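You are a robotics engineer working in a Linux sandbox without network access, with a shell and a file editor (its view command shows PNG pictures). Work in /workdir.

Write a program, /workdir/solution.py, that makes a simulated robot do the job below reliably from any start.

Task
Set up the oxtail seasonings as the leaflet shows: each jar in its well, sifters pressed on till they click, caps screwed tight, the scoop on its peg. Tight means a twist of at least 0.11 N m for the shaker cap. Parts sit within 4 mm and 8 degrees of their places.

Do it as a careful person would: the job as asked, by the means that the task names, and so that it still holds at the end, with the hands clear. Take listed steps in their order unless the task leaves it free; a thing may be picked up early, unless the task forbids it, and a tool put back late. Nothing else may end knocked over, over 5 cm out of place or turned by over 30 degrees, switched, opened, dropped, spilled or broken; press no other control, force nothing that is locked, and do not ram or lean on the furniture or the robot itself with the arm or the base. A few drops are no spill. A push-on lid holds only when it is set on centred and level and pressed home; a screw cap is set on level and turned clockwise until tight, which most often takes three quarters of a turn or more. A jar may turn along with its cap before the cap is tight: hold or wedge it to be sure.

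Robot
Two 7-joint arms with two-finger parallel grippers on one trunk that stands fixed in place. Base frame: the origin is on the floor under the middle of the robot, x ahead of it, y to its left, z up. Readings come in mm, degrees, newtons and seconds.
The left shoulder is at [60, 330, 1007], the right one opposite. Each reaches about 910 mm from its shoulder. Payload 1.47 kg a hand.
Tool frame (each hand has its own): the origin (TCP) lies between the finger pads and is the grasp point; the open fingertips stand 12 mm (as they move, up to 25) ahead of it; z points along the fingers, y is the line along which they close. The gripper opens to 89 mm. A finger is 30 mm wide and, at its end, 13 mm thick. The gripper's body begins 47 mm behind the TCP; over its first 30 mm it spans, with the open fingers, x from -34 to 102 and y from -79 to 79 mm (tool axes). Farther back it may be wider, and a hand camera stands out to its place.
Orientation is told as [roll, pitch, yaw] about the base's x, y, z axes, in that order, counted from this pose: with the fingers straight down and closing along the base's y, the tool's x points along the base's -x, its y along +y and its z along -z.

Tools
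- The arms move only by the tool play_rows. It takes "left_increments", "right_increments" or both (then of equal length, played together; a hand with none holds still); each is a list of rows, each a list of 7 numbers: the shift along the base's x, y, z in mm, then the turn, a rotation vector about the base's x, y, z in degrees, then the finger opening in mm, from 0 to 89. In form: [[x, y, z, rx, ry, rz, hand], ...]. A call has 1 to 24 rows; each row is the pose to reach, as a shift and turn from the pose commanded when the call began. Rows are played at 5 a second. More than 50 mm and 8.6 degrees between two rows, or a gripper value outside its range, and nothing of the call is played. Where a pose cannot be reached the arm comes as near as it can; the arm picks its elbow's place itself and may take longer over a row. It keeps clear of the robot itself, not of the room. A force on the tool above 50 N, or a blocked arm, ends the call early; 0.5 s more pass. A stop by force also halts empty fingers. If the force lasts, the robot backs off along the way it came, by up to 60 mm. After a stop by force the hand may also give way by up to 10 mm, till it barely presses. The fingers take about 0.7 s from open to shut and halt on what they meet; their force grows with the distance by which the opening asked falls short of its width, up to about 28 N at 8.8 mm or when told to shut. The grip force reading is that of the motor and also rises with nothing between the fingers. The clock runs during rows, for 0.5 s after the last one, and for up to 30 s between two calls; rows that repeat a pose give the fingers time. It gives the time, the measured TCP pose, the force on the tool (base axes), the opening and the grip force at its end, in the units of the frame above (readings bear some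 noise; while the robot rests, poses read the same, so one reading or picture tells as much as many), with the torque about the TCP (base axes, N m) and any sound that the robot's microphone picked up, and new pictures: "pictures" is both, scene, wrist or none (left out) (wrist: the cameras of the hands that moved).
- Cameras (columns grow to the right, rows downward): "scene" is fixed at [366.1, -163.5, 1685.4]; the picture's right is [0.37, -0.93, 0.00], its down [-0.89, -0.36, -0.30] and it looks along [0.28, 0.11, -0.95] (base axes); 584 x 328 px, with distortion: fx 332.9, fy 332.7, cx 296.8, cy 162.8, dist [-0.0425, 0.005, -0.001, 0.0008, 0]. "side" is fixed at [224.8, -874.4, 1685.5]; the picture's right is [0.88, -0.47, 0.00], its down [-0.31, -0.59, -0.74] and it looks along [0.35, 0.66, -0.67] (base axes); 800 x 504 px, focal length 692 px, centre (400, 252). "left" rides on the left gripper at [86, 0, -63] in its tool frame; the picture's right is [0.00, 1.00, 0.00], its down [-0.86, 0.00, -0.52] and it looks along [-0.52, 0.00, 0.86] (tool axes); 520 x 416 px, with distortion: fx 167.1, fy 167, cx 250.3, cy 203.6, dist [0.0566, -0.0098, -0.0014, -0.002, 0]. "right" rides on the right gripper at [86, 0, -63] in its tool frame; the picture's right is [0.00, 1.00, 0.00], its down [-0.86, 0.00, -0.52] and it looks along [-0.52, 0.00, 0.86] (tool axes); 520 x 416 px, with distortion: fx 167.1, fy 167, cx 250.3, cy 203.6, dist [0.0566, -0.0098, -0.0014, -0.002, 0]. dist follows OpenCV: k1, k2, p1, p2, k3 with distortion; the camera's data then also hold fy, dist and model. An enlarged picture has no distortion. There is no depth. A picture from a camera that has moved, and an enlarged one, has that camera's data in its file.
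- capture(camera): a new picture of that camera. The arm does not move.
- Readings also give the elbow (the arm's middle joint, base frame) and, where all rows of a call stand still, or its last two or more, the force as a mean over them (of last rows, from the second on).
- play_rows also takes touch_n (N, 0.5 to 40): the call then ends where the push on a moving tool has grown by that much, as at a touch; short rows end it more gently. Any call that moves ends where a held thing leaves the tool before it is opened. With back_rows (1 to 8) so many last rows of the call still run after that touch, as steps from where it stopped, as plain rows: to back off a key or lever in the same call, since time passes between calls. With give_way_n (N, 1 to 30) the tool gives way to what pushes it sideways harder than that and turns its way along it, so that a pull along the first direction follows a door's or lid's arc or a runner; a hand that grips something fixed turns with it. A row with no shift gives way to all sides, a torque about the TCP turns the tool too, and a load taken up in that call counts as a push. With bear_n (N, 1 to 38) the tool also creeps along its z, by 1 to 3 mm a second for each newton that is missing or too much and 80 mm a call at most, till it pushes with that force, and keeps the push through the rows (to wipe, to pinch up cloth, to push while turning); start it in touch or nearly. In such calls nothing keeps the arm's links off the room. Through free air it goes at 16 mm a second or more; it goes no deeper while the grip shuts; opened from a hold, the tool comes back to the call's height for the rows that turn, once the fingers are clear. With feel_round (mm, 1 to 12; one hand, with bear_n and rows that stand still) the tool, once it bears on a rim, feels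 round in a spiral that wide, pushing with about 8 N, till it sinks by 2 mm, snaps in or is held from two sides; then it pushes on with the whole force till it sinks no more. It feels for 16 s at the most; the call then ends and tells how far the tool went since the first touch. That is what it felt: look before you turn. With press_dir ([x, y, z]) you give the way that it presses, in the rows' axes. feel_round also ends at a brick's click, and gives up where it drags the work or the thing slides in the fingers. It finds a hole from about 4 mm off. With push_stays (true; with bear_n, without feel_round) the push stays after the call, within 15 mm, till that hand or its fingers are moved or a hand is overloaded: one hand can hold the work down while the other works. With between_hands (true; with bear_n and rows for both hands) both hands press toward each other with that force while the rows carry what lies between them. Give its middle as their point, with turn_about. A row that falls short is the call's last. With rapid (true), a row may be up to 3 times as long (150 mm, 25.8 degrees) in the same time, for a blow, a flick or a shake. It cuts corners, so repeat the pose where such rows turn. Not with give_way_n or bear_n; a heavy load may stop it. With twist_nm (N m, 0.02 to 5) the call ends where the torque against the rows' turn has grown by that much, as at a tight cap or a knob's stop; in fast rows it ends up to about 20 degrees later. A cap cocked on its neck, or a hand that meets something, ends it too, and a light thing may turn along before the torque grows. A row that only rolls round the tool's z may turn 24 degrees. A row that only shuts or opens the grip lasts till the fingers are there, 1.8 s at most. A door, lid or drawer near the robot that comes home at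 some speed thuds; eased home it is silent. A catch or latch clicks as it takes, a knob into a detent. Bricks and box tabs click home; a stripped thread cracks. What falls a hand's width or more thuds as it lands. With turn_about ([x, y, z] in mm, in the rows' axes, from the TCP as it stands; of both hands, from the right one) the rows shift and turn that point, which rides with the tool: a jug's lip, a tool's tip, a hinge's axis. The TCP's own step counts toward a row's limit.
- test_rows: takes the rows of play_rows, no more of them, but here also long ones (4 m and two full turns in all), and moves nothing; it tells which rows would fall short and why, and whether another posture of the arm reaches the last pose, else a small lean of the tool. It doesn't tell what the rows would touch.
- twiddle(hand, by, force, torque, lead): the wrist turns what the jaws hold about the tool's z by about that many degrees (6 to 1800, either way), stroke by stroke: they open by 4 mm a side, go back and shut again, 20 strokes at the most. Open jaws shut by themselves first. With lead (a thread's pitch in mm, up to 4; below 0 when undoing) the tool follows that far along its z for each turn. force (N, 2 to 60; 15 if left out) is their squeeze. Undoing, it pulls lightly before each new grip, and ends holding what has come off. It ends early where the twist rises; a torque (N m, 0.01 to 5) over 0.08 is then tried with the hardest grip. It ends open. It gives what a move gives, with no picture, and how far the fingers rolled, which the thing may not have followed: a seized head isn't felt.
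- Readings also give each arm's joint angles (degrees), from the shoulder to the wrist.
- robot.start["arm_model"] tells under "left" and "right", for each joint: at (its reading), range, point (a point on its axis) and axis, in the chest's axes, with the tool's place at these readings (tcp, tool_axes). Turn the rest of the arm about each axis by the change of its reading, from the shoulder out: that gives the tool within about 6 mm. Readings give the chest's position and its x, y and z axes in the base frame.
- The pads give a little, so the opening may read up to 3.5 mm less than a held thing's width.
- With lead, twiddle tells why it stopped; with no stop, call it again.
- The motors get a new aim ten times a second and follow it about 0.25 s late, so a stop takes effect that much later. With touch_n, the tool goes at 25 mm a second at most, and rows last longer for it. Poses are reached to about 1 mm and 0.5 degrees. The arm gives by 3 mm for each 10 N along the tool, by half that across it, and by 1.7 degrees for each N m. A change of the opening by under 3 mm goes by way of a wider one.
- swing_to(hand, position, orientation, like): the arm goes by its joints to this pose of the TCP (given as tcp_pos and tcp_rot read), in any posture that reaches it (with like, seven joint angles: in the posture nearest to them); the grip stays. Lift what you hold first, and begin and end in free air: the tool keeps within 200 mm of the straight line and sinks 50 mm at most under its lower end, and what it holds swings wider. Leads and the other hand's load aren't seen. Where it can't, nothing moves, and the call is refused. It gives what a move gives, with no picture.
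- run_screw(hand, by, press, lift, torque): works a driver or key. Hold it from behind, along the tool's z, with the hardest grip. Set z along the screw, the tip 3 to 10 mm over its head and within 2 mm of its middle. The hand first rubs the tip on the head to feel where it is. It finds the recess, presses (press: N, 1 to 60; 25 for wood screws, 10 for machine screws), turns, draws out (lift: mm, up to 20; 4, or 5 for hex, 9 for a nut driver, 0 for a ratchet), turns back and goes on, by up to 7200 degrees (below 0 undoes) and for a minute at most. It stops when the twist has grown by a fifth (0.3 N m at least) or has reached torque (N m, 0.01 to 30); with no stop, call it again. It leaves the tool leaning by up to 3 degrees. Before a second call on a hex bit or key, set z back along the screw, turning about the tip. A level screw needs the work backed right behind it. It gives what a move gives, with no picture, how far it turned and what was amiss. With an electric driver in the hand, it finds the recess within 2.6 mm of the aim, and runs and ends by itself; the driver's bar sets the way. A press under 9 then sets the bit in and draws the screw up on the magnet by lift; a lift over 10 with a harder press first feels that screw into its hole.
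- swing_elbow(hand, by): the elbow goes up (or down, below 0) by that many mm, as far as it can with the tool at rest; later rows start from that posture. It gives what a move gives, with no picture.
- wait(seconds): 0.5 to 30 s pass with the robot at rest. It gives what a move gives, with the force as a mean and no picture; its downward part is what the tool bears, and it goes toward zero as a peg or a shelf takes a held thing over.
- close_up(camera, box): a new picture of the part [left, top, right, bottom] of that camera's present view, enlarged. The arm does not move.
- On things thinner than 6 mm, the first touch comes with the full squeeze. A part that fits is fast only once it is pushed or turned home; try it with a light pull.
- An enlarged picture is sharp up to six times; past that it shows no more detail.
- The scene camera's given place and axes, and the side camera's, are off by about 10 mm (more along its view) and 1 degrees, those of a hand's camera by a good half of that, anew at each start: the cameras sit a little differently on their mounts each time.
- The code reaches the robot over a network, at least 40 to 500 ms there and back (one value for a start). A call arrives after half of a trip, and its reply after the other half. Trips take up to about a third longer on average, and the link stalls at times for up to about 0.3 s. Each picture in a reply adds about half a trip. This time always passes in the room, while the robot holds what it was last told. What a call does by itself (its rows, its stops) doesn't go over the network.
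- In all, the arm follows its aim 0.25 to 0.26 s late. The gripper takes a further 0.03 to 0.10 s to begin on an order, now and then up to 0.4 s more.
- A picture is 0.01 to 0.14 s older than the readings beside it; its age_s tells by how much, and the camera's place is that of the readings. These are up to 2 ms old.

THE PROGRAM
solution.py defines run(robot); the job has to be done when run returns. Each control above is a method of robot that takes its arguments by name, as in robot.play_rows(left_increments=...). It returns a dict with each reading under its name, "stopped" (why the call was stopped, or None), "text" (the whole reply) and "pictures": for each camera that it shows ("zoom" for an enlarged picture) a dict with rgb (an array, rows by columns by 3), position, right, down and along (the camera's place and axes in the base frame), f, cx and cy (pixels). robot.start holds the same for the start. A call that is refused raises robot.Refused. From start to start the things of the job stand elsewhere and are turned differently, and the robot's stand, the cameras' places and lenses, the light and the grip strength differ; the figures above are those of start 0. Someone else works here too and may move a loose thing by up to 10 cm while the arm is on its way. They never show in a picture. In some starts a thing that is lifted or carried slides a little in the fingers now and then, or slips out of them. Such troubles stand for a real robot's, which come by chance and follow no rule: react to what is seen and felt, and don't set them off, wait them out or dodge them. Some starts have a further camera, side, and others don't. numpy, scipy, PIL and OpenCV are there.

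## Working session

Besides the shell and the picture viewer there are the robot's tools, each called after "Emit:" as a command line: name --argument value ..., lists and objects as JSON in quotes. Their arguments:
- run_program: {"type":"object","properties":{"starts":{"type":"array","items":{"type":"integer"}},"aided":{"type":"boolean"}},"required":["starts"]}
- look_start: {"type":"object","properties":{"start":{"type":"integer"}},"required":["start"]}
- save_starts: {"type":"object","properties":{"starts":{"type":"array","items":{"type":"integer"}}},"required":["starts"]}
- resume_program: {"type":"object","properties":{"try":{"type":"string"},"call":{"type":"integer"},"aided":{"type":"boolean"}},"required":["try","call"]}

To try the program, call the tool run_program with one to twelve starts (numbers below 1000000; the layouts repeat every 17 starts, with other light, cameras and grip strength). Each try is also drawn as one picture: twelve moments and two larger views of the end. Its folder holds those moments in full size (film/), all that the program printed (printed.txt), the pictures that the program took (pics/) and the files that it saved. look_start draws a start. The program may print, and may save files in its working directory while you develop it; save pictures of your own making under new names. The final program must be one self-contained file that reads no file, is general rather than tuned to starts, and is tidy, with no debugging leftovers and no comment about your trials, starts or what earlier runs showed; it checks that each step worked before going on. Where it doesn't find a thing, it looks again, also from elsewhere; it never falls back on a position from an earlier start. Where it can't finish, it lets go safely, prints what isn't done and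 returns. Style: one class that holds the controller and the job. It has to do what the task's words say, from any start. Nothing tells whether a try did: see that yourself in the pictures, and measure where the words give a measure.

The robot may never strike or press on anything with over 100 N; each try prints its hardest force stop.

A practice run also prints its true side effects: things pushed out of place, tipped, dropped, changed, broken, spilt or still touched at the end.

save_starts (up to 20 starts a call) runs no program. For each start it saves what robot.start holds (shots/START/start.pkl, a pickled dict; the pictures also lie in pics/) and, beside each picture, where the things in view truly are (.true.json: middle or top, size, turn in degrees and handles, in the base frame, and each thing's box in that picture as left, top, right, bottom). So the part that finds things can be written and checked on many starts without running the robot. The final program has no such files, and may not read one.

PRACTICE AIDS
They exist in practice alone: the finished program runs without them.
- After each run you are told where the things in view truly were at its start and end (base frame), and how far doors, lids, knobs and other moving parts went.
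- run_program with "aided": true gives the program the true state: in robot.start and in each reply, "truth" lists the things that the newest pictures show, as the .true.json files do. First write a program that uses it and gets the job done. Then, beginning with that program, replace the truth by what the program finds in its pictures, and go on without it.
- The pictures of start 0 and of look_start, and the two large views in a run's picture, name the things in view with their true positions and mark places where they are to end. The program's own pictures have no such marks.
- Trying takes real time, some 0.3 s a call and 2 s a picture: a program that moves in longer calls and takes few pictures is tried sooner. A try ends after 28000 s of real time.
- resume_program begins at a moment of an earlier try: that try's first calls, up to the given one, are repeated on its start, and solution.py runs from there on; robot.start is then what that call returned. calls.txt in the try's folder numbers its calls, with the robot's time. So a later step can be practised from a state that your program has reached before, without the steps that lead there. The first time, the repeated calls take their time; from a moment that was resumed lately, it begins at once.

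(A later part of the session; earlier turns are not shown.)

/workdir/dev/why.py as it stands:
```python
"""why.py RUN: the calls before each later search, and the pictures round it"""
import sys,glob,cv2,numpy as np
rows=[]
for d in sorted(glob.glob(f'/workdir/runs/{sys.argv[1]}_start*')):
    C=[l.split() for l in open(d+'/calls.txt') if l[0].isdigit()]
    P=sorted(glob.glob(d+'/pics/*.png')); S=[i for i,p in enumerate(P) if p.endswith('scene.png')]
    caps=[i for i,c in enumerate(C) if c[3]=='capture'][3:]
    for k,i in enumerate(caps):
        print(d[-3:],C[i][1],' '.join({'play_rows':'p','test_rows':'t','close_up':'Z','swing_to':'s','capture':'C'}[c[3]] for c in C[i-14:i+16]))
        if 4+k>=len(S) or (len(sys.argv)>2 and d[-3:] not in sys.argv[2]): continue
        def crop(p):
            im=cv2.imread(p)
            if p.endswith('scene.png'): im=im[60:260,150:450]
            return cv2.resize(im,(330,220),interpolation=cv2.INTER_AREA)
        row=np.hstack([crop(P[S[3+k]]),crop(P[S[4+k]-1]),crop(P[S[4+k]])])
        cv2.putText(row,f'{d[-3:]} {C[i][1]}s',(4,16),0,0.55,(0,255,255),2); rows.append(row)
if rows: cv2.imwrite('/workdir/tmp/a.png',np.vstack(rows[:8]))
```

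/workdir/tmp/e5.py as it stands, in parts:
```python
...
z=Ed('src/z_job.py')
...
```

Emit:
run_program --starts '[207,208,209,210,211,212,213,214,215,216,217,218]'

```text
start 207: the program ran to its end; ended at 656 s after 330 calls; force stops 0; side effects: none; picture: runs/049_start207/film.png
truly, at the start (base frame, mm): square curry jar middle [552.0, 228.0, 790.0], turned 135.0 degrees; square allspice jar middle [687.0, 418.0, 790.0], turned 152.0 degrees; measuring scoop middle [657.0, -22.0, 749.0], turned 128.0 degrees; sifter middle [740.0, -151.0, 744.0], turned 142.0 degrees; shaker cap middle [551.0, -10.0, 751.0], turned 32.0 degrees; sifter middle [610.0, -217.0, 744.0], turned -56.0 degrees; shaker cap middle [798.0, -22.0, 751.0], turned 99.0 degrees; large curried oxtail piece middle [586.0, -475.0, 761.0], turned 64.0 degrees; small curried oxtail piece middle [582.0, -399.0, 761.0], turned -70.0 degrees; small curried oxtail piece middle [654.0, -476.0, 761.0], turned -3.0 degrees; butcher tray middle [620.0, -400.0, 747.0], turned -90.0 degrees
truly, at the end (base frame, mm): square curry jar middle [721.0, 204.0, 798.0], turned 88.0 degrees; square allspice jar middle [721.0, 116.0, 798.0], turned 89.0 degrees; measuring scoop middle [653.0, 159.0, 757.0], turned -89.0 degrees; sifter middle [721.0, 116.0, 847.0], turned 91.0 degrees; shaker cap middle [721.0, 204.0, 843.0], turned -106.0 degrees; sifter middle [721.0, 204.0, 847.0], turned -106.0 degrees; shaker cap middle [721.0, 116.0, 843.0], turned -67.0 degrees; large curried oxtail piece middle [586.0, -475.0, 761.0], turned 64.0 degrees; small curried oxtail piece middle [582.0, -399.0, 761.0], turned -70.0 degrees; large curried oxtail piece middle [586.0, -325.0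, 761.0], turned 131.0 degrees; butcher tray middle [620.0, -400.0, 747.0], turned -90.0 degrees; small curried oxtail piece middle [654.0, -476.0, 761.0], turned -3.0 degrees
All steps are done.

start 208: the program ran to its end; ended at 674 s after 315 calls; force stops 0; side effects: none; picture: runs/049_start208/film.png
truly, at the start (base frame, mm): square curry jar middle [575.0, 50.0, 790.0], turned -106.0 degrees; square allspice jar middle [613.0, 331.0, 790.0], turned -137.0 degrees; measuring scoop middle [716.0, 354.0, 749.0], turned 79.0 degrees; sifter middle [622.0, -30.0, 744.0], turned 30.0 degrees; shaker cap middle [718.0, -124.0, 751.0], turned 89.0 degrees; sifter middle [717.0, -39.0, 744.0], turned 171.0 degrees; shaker cap middle [653.0, -139.0, 751.0], turned 179.0 degrees; large curried oxtail piece middle [586.0, -374.0, 761.0], turned 131.0 degrees; large curried oxtail piece middle [654.0, -375.0, 761.0], turned -70.0 degrees; small curried oxtail piece middle [583.0, -448.0, 761.0], turned -70.0 degrees
truly, at the end (base frame, mm): square curry jar middle [721.0, 155.0, 798.0], turned -91.0 degrees; square allspice jar middle [721.0, 66.0, 798.0], turned 179.0 degrees; measuring scoop middle [654.0, 110.0, 757.0], turned -90.0 degrees; sifter middle [721.0, 155.0, 847.0], turned 116.0 degrees; shaker cap middle [721.0, 155.0, 843.0], turned -167.0 degrees; sifter middle [721.0, 66.0, 847.0], turned 151.0 degrees; shaker cap middle [721.0, 66.0, 843.0], turned -18.0 degrees; large curried oxtail piece middle [587.0, -525.0, 761.0], turned 64.0 degrees; small curried oxtail piece middle [583.0, -448.0, 761.0], turned -70.0 degrees; large curried oxtail piece middle [586.0, -374.0, 761.0], turned 131.0 degrees; butcher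 tray middle [620.0, -450.0, 747.0], turned -90.0 degrees
All steps are done.

start 209: the program ran to its end; ended at 706 s after 321 calls; force stops 0; side effects: none; picture: runs/049_start209/film.png
truly, at the start (base frame, mm): square curry jar middle [578.0, 266.0, 790.0], turned 60.0 degrees; square allspice jar middle [826.0, 185.0, 790.0], turned 25.0 degrees; measuring scoop middle [710.0, -77.0, 749.0], turned 93.0 degrees; sifter middle [752.0, 237.0, 744.0], turned 104.0 degrees; shaker cap middle [560.0, 140.0, 751.0], turned -161.0 degrees; sifter middle [831.0, -60.0, 744.0], turned -4.0 degrees; shaker cap middle [607.0, -148.0, 751.0], turned 150.0 degrees; large curried oxtail piece middle [586.0, -375.0, 761.0], turned 131.0 degrees; large curried oxtail piece middle [654.0, -375.0, 761.0], turned -70.0 degrees
truly, at the end (base frame, mm): square curry jar middle [721.0, 154.0, 798.0], turned -1.0 degrees; square allspice jar middle [721.0, 66.0, 798.0], turned -92.0 degrees; measuring scoop middle [653.0, 109.0, 757.0], turned -90.0 degrees; sifter middle [721.0, 154.0, 847.0], turned 88.0 degrees; shaker cap middle [721.0, 154.0, 843.0], turned 48.0 degrees; sifter middle [721.0, 66.0, 847.0], turned -20.0 degrees; shaker cap middle [721.0, 66.0, 843.0], turned -11.0 degrees; large curried oxtail piece middle [586.0, -525.0, 761.0], turned 64.0 degrees; small curried oxtail piece middle [582.0, -449.0, 761.0], turned -70.0 degrees; large curried oxtail piece middle [586.0, -375.0, 761.0], turned 131.0 degrees; butcher tray middle [620.0, -450.0, 747.0], turned -90.0 degrees; small curried oxtail piece middle [654.0, -526.0, 761.0], turned -3.0 degrees
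All steps are done.

start 210: the program ran to its end; ended at 696 s after 322 calls; force stops 0; side effects: none; picture: runs/049_start210/film.png
truly, at the start (base frame, mm): square curry jar middle [581.0, 219.0, 790.0], turned 47.0 degrees; square allspice jar middle [695.0, 183.0, 790.0], turned 84.0 degrees; measuring scoop middle [563.0, -21.0, 749.0], turned -71.0 degrees; sifter middle [838.0, -49.0, 744.0], turned 9.0 degrees; shaker cap middle [729.0, -322.0, 751.0], turned -120.0 degrees; sifter middle [557.0, -194.0, 744.0], turned 80.0 degrees; shaker cap middle [717.0, -221.0, 751.0], turned 17.0 degrees; large curried oxtail piece middle [586.0, -474.0, 761.0], turned 131.0 degrees
truly, at the end (base frame, mm): square curry jar middle [721.0, 54.0, 798.0], turned 89.0 degrees; square allspice jar middle [721.0, -33.0, 798.0], turned 179.0 degrees; measuring scoop middle [653.0, 10.0, 757.0], turned -89.0 degrees; sifter middle [721.0, 54.0, 847.0], turned -21.0 degrees; shaker cap middle [721.0, 54.0, 843.0], turned 172.0 degrees; sifter middle [721.0, -33.0, 847.0], turned 159.0 degrees; shaker cap middle [721.0, -33.0, 843.0], turned -75.0 degrees; large curried oxtail piece middle [586.0, -474.0, 761.0], turned 131.0 degrees; small curried oxtail piece middle [583.0, -548.0, 761.0], turned -70.0 degrees; large curried oxtail piece middle [587.0, -625.0, 761.0], turned 64.0 degrees; pepper sauce pot middle [595.0, 640.0, 756.0], turned -90.0 degrees; butcher tray middle [620.0, -550.0, 747.0], turned -90.0 degrees; large curried oxtail piece middle [654.0, -475.0, 761.0], turned -70.0 degrees
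All steps are done.

start 211: the program ran to its end; ended at 627 s after 301 calls; force stops 0; side effects: none; picture: runs/049_start211/film.png
truly, at the start (base frame, mm): square curry jar middle [563.0, 152.0, 790.0], turned -49.0 degrees; square allspice jar middle [738.0, 171.0, 790.0], turned -103.0 degrees; measuring scoop middle [825.0, -59.0, 749.0], turned -76.0 degrees; sifter middle [584.0, 5.0, 744.0], turned 84.0 degrees; shaker cap middle [627.0, -218.0, 751.0], turned 83.0 degrees; sifter middle [680.0, -396.0, 744.0], turned -34.0 degrees; shaker cap middle [733.0, -213.0, 751.0], turned 173.0 degrees
truly, at the end (base frame, mm): square curry jar middle [721.0, 4.0, 798.0], turned -2.0 degrees; square allspice jar middle [721.0, -84.0, 798.0], turned -92.0 degrees; measuring scoop middle [653.0, -40.0, 757.0], turned -90.0 degrees; sifter middle [721.0, -84.0, 847.0], turned 67.0 degrees; shaker cap middle [721.0, 4.0, 843.0], turned -9.0 degrees; sifter middle [721.0, 4.0, 847.0], turned 70.0 degrees; shaker cap middle [721.0, -84.0, 843.0], turned 96.0 degrees; large curried oxtail piece middle [587.0, -524.0, 761.0], turned 131.0 degrees; small curried oxtail piece middle [583.0, -598.0, 761.0], turned -70.0 degrees; pepper sauce pot middle [595.0, 590.0, 756.0], turned -90.0 degrees; large curried oxtail piece middle [587.0, -675.0, 761.0], turned 64.0 degrees; butcher tray middle [620.0, -600.0, 747.0], turned -90.0 degrees
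All steps are done.

start 212: the program ran to its end; ended at 660 s after 328 calls; force stops 0; side effects: none; picture: runs/049_start212/film.png
truly, at the start (base frame, mm): square curry jar middle [714.0, 369.0, 790.0], turned 4.0 degrees; square allspice jar middle [719.0, 270.0, 790.0], turned -15.0 degrees; measuring scoop middle [813.0, 11.0, 749.0], turned 75.0 degrees; sifter middle [571.0, 65.0, 744.0], turned -161.0 degrees; shaker cap middle [559.0, -60.0, 751.0], turned -91.0 degrees; sifter middle [721.0, -61.0, 744.0], turned 70.0 degrees; shaker cap middle [580.0, -150.0, 751.0], turned -56.0 degrees
truly, at the end (base frame, mm): square curry jar middle [721.0, 154.0, 798.0], turned -1.0 degrees; square allspice jar middle [721.0, 66.0, 798.0], turned -1.0 degrees; measuring scoop middle [653.0, 109.0, 757.0], turned -90.0 degrees; sifter middle [721.0, 154.0, 847.0], turned -89.0 degrees; shaker cap middle [721.0, 154.0, 843.0], turned 134.0 degrees; sifter middle [721.0, 66.0, 847.0], turned 38.0 degrees; shaker cap middle [721.0, 66.0, 843.0], turned 168.0 degrees; large curried oxtail piece middle [587.0, -525.0, 761.0], turned 64.0 degrees; small curried oxtail piece middle [583.0, -448.0, 761.0], turned -70.0 degrees; large curried oxtail piece middle [586.0, -374.0, 761.0], turned 131.0 degrees; butcher tray middle [620.0, -450.0, 747.0], turned -90.0 degrees
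All steps are done.

start 213: the program ran to its end; ended at 667 s after 310 calls; force stops 0; side effects: none; picture: runs/049_start213/film.png
truly, at the start (base frame, mm): square curry jar middle [731.0, 109.0, 790.0], turned 32.0 degrees; square allspice jar middle [598.0, 113.0, 790.0], turned 1.0 degrees; measuring scoop middle [730.0, 235.0, 749.0], turned -158.0 degrees; sifter middle [721.0, -299.0, 744.0], turned -33.0 degrees; shaker cap middle [590.0, -122.0, 751.0], turned 31.0 degrees; sifter middle [570.0, -285.0, 744.0], turned -152.0 degrees; shaker cap middle [731.0, -220.0, 751.0], turned -86.0 degrees
truly, at the end (base frame, mm): square curry jar middle [721.0, 4.0, 798.0], turned 89.0 degrees; square allspice jar middle [721.0, -84.0, 798.0], turned 89.0 degrees; measuring scoop middle [653.0, -42.0, 757.0], turned -90.0 degrees; sifter middle [721.0, 4.0, 847.0], turned 56.0 degrees; shaker cap middle [721.0, 4.0, 843.0], turned -136.0 degrees; sifter middle [721.0, -84.0, 847.0], turned -32.0 degrees; shaker cap middle [721.0, -84.0, 843.0], turned -147.0 degrees; large curried oxtail piece middle [587.0, -524.0, 761.0], turned 131.0 degrees; small curried oxtail piece middle [583.0, -598.0, 761.0], turned -70.0 degrees; pepper sauce pot middle [595.0, 590.0, 756.0], turned -90.0 degrees; large curried oxtail piece middle [587.0, -675.0, 761.0], turned 64.0 degrees; butcher tray middle [620.0, -600.0, 747.0], turned -90.0 degrees; large curried oxtail piece middle [654.0, -525.0, 761.0], turned -70.0 degrees
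All steps are done.

start 214: the program ran to its end; ended at 716 s after 328 calls; force stops 0; side effects: none; picture: runs/049_start214/film.png
truly, at the start (base frame, mm): square curry jar middle [764.0, 205.0, 790.0], turned 66.0 degrees; square allspice jar middle [828.0, 283.0, 790.0], turned 168.0 degrees; measuring scoop middle [677.0, 277.0, 749.0], turned 98.0 degrees; sifter middle [562.0, 138.0, 744.0], turned 30.0 degrees; shaker cap middle [624.0, -184.0, 751.0], turned -175.0 degrees; sifter middle [672.0, -286.0, 744.0], turned 25.0 degrees; shaker cap middle [555.0, -49.0, 751.0], turned -159.0 degrees; large curried oxtail piece middle [586.0, -425.0, 761.0], turned 131.0 degrees
truly, at the end (base frame, mm): square curry jar middle [721.0, 104.0, 798.0], turned 89.0 degrees; square allspice jar middle [721.0, 16.0, 798.0], turned 89.0 degrees; measuring scoop middle [654.0, 60.0, 757.0], turned -90.0 degrees; sifter middle [721.0, 104.0, 847.0], turned 106.0 degrees; shaker cap middle [721.0, 104.0, 843.0], turned -39.0 degrees; sifter middle [721.0, 16.0, 847.0], turned 114.0 degrees; shaker cap middle [721.0, 16.0, 843.0], turned 124.0 degrees; small curried oxtail piece middle [582.0, -499.0, 761.0], turned -70.0 degrees; large curried oxtail piece middle [586.0, -425.0, 761.0], turned 131.0 degrees; large curried oxtail piece middle [586.0, -575.0, 761.0], turned 64.0 degrees; butcher tray middle [620.0, -500.0, 747.0], turned -90.0 degrees; large curried oxtail piece middle [654.0, -500.0, 761.0], turned -3.0 degrees; pepper sauce pot middle [595.0, 690.0, 756.0], turned -90.0 degrees
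All steps are done.

start 215: the program ran to its end; ended at 587 s after 282 calls; force stops 0; side effects: none; picture: runs/049_start215/film.png
truly, at the start (base frame, mm): square curry jar middle [726.0, 312.0, 790.0], turned 46.0 degrees; square allspice jar middle [555.0, 43.0, 790.0], turned -177.0 degrees; measuring scoop middle [596.0, -67.0, 749.0], turned -22.0 degrees; sifter middle [818.0, -169.0, 744.0], turned 58.0 degrees; shaker cap middle [744.0, -114.0, 751.0], turned -66.0 degrees; sifter middle [654.0, -227.0, 744.0], turned 57.0 degrees; shaker cap middle [630.0, 220.0, 751.0], turned -77.0 degrees; large curried oxtail piece middle [586.0, -424.0, 761.0], turned 131.0 degrees; large curried oxtail piece middle [654.0, -425.0, 761.0], turned -70.0 degrees; small curried oxtail piece middle [583.0, -498.0, 761.0], turned -70.0 degrees; pepper sauce pot middle [595.0, 690.0, 756.0], turned -90.0 degrees
truly, at the end (base frame, mm): square curry jar middle [721.0, 104.0, 798.0], turned 89.0 degrees; square allspice jar middle [721.0, 16.0, 798.0], turned -91.0 degrees; measuring scoop middle [655.0, 59.0, 757.0], turned -90.0 degrees; sifter middle [721.0, 16.0, 847.0], turned 56.0 degrees; shaker cap middle [721.0, 104.0, 843.0], turned 142.0 degrees; sifter middle [721.0, 104.0, 847.0], turned 175.0 degrees; shaker cap middle [721.0, 16.0, 843.0], turned 176.0 degrees; small curried oxtail piece middle [583.0, -498.0, 761.0], turned -70.0 degrees; large curried oxtail piece middle [587.0, -575.0, 761.0], turned 64.0 degrees; large curried oxtail piece middle [586.0, -424.0, 761.0], turned 131.0 degrees; butcher tray middle [620.0, -500.0, 747.0], turned -90.0 degrees
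All steps are done.

start 216: the program ran to its end; ended at 629 s after 309 calls; force stops 0; side effects: none; picture: runs/049_start216/film.png
truly, at the start (base frame, mm): square curry jar middle [625.0, 83.0, 790.0], turned 75.0 degrees; square allspice jar middle [542.0, 18.0, 790.0], turned -15.0 degrees; measuring scoop middle [665.0, 186.0, 749.0], turned 22.0 degrees; sifter middle [606.0, -303.0, 744.0], turned -80.0 degrees; shaker cap middle [607.0, -150.0, 751.0], turned -139.0 degrees; sifter middle [661.0, -383.0, 744.0], turned -148.0 degrees; shaker cap middle [620.0, -226.0, 751.0], turned 6.0 degrees
truly, at the end (base frame, mm): square curry jar middle [721.0, 4.0, 798.0], turned 179.0 degrees; square allspice jar middle [721.0, -84.0, 798.0], turned 88.0 degrees; measuring scoop middle [653.0, -40.0, 757.0], turned -90.0 degrees; sifter middle [721.0, -84.0, 847.0], turned 38.0 degrees; shaker cap middle [721.0, 4.0, 843.0], turned 55.0 degrees; sifter middle [721.0, 4.0, 847.0], turned -45.0 degrees; shaker cap middle [721.0, -84.0, 843.0], turned -86.0 degrees; large curried oxtail piece middle [587.0, -524.0, 761.0], turned 131.0 degrees; small curried oxtail piece middle [583.0, -598.0, 761.0], turned -70.0 degrees; pepper sauce pot middle [595.0, 590.0, 756.0], turned -90.0 degrees; large curried oxtail piece middle [587.0, -675.0, 761.0], turned 64.0 degrees; butcher tray middle [620.0, -600.0, 747.0], turned -90.0 degrees; large curried oxtail piece middle [654.0, -525.0, 761.0], turned -70.0 degrees
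All steps are done.

start 217: the program ran to its end; ended at 730 s after 319 calls; force stops 0; side effects: none; picture: runs/049_start217/film.png
truly, at the start (base frame, mm): square curry jar middle [561.0, 114.0, 790.0], turned -103.0 degrees; square allspice jar middle [735.0, 298.0, 790.0], turned 27.0 degrees; measuring scoop middle [758.0, 170.0, 749.0], turned 109.0 degrees; sifter middle [604.0, -116.0, 744.0], turned -23.0 degrees; shaker cap middle [621.0, -234.0, 751.0], turned -84.0 degrees; sifter middle [762.0, -133.0, 744.0], turned 137.0 degrees; shaker cap middle [687.0, -188.0, 751.0], turned -86.0 degrees; pepper sauce pot middle [595.0, 690.0, 756.0], turned -90.0 degrees; large curried oxtail piece middle [586.0, -424.0, 761.0], turned 131.0 degrees; large curried oxtail piece middle [654.0, -425.0, 761.0], turned -70.0 degrees
truly, at the end (base frame, mm): square curry jar middle [721.0, 104.0, 798.0], turned -1.0 degrees; square allspice jar middle [721.0, 16.0, 798.0], turned 88.0 degrees; measuring scoop middle [653.0, 60.0, 757.0], turned -89.0 degrees; sifter middle [721.0, 104.0, 847.0], turned 77.0 degrees; shaker cap middle [721.0, 104.0, 843.0], turned 125.0 degrees; sifter middle [721.0, 16.0, 847.0], turned 180.0 degrees; shaker cap middle [721.0, 16.0, 843.0], turned -179.0 degrees; small curried oxtail piece middle [583.0, -498.0, 761.0], turned -70.0 degrees; large curried oxtail piece middle [586.0, -424.0, 761.0], turned 131.0 degrees; large curried oxtail piece middle [587.0, -575.0, 761.0], turned 64.0 degrees; butcher tray middle [620.0, -500.0, 747.0], turned -90.0 degrees; large curried oxtail piece middle [654.0, -500.0, 761.0], turned -3.0 degrees
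All steps are done.

start 218: the program ran to its end; ended at 938 s after 394 calls; force stops 0; side effects: none; picture: runs/049_start218/film.png
truly, at the start (base frame, mm): square curry jar middle [555.0, 190.0, 790.0], turned -158.0 degrees; square allspice jar middle [816.0, 335.0, 790.0], turned -133.0 degrees; measuring scoop middle [712.0, 238.0, 749.0], turned -171.0 degrees; sifter middle [569.0, 60.0, 744.0], turned 45.0 degrees; shaker cap middle [771.0, -247.0, 751.0], turned 107.0 degrees; sifter middle [829.0, -2.0, 744.0], turned -7.0 degrees; shaker cap middle [642.0, -114.0, 751.0], turned 32.0 degrees; pepper sauce pot middle [595.0, 690.0, 756.0], turned -90.0 degrees; large curried oxtail piece middle [586.0, -424.0, 761.0], turned 131.0 degrees
truly, at the end (base frame, mm): square curry jar middle [721.0, 104.0, 798.0], turned 89.0 degrees; square allspice jar middle [721.0, 16.0, 798.0], turned 178.0 degrees; measuring scoop middle [653.0, 59.0, 757.0], turned -90.0 degrees; sifter middle [721.0, 104.0, 847.0], turned -11.0 degrees; shaker cap middle [721.0, 104.0, 843.0], turned 1.0 degrees; sifter middle [721.0, 16.0, 847.0], turned 17.0 degrees; shaker cap middle [721.0, 16.0, 843.0], turned -102.0 degrees; small curried oxtail piece middle [583.0, -498.0, 761.0], turned -70.0 degrees; large curried oxtail piece middle [586.0, -424.0, 761.0], turned 131.0 degrees; large curried oxtail piece middle [587.0, -575.0, 761.0], turned 64.0 degrees; butcher tray middle [620.0, -500.0, 747.0], turned -90.0 degrees; large curried oxtail piece middle [654.0, -500.0, 761.0], turned -3.0 degrees; pepper sauce pot middle [595.0, 690.0, 756.0], turned -90.0 degrees
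All steps are done.
```

```bash
cd /workdir; python3 dev/why.py 049; python3 - <<'EOF'
import cv2
im=cv2.imread('/workdir/tmp/a.png'); print(im.shape); cv2.imwrite('/workdir/tmp/a.png',cv2.resize(im,None,fx=0.75,fy=0.75,interpolation=cv2.INTER_AREA))
EOF
```

```text
207 105.4 Z Z Z Z Z Z Z Z Z Z Z Z t p C Z t p Z p Z p p p p p t p Z p
207 257.7 p p Z p Z p p p p p p t p p C Z Z Z Z Z Z t p Z t p Z t p Z
207 300.1 p Z t p Z t p Z t p p s t p C Z t p Z p Z p p p p p t p Z p
208 221.7 t p Z p Z p p p p p p t p p C Z Z Z t p p Z t p Z t p Z t p
209 303.2 p p Z t p p s t p Z p Z t p C Z Z Z t p Z p Z p p p p p t p
212 585.9 Z p p p p p t p p p t p p p C t p Z t p Z t p Z t p p Z p Z
213 254.5 p p p p Z t p Z p Z t p p p C Z Z Z Z t p p p Z p Z p p p p
214 133.5 Z p Z p p p p p t p p t p p C Z Z Z Z Z Z t p Z t p Z t p Z
214 651.2 p p p p Z t p Z p Z t p p p C Z t p p p Z p Z p p p p p t p
216 287.7 p p p p p Z t p Z p Z t p s C Z Z Z t p p Z p Z p p p p p t
218 150.9 p p Z p Z p p p p p p t p p C Z Z Z Z Z t p Z t p Z t p Z t
(1760, 990, 3)
```

View /workdir/tmp/a.png

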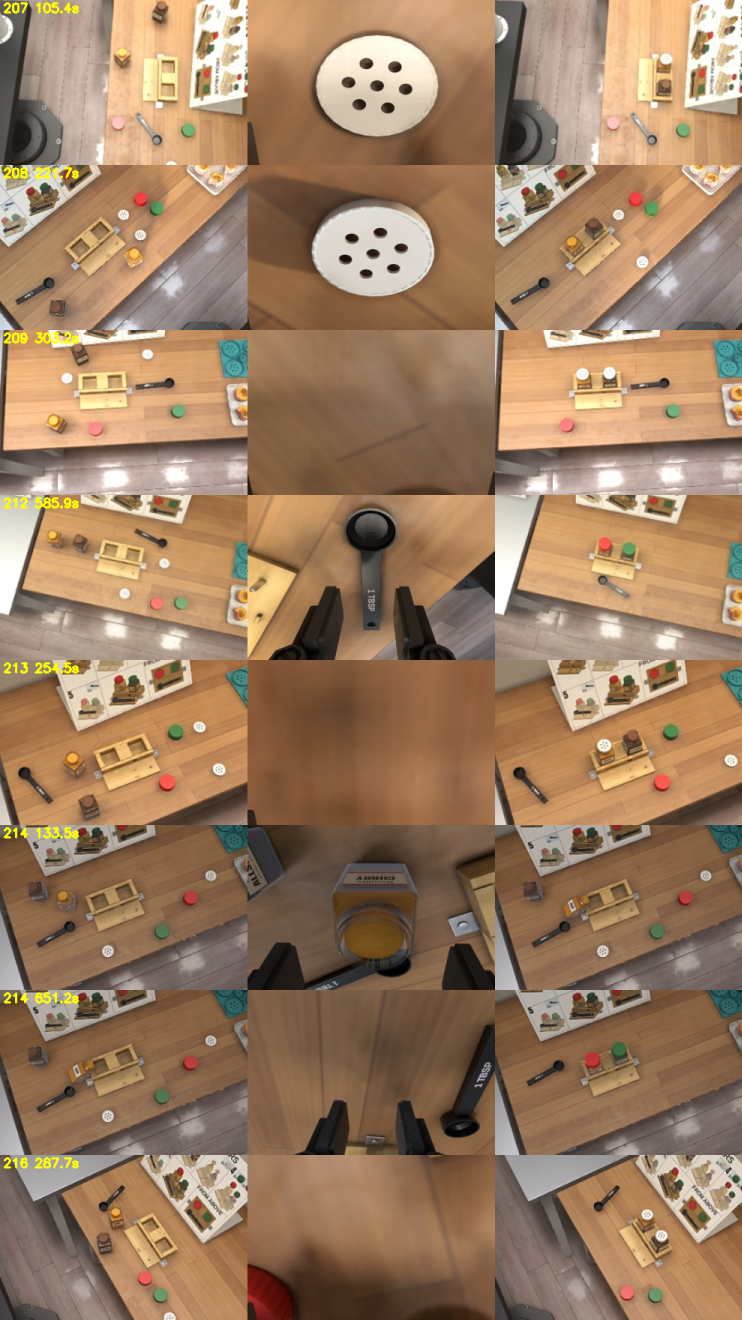

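```bash
cd /workdir && python3 - <<'EOF'
import glob,cv2,numpy as np
rows=[]
for s in (207,218):
    P=sorted(glob.glob(f'/workdir/runs/049_start{s}/pics/*.png')); S=[i for i,p in enumerate(P) if p.endswith('scene.png')]
    i=S[-1]; z=[p for p in P[i+1:] if 'zoom' in p]
    k=6 if s==207 else 5
    ims=[cv2.imread(P[i-1]),cv2.imread(P[i])[40:280,120:480],cv2.imread(z[k]),cv2.imread(z[k+1])]
    rows.append(np.hstack([cv2.resize(m,(300,220),interpolation=cv2.INTER_AREA) for m in ims]))
cv2.imwrite('/workdir/tmp/a.png',np.vstack(rows))
EOF
md5sum solution.py tmp/solution_048.py; awk 'length>120' solution.py | wc -l; grep -c "open(\|pickle\|truth" solution.py; grep -n "^class \|^def run" solution.py
```

```text
b4d0e6925edf785cf3a8f44eafc9673d  solution.py
b4d0e6925edf785cf3a8f44eafc9673d  tmp/solution_048.py
0
0
957:class Job:
1941:def run(robot):
```

View /workdir/tmp/a.png

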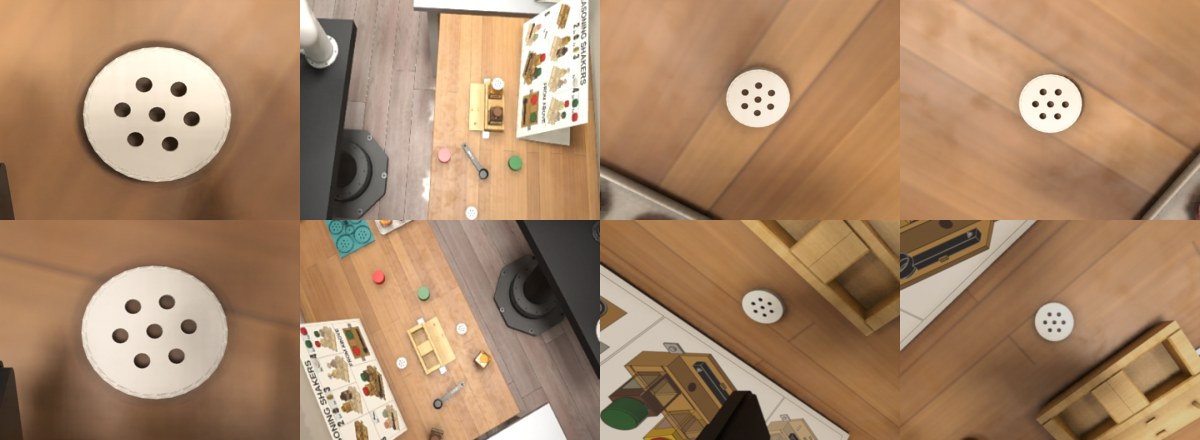

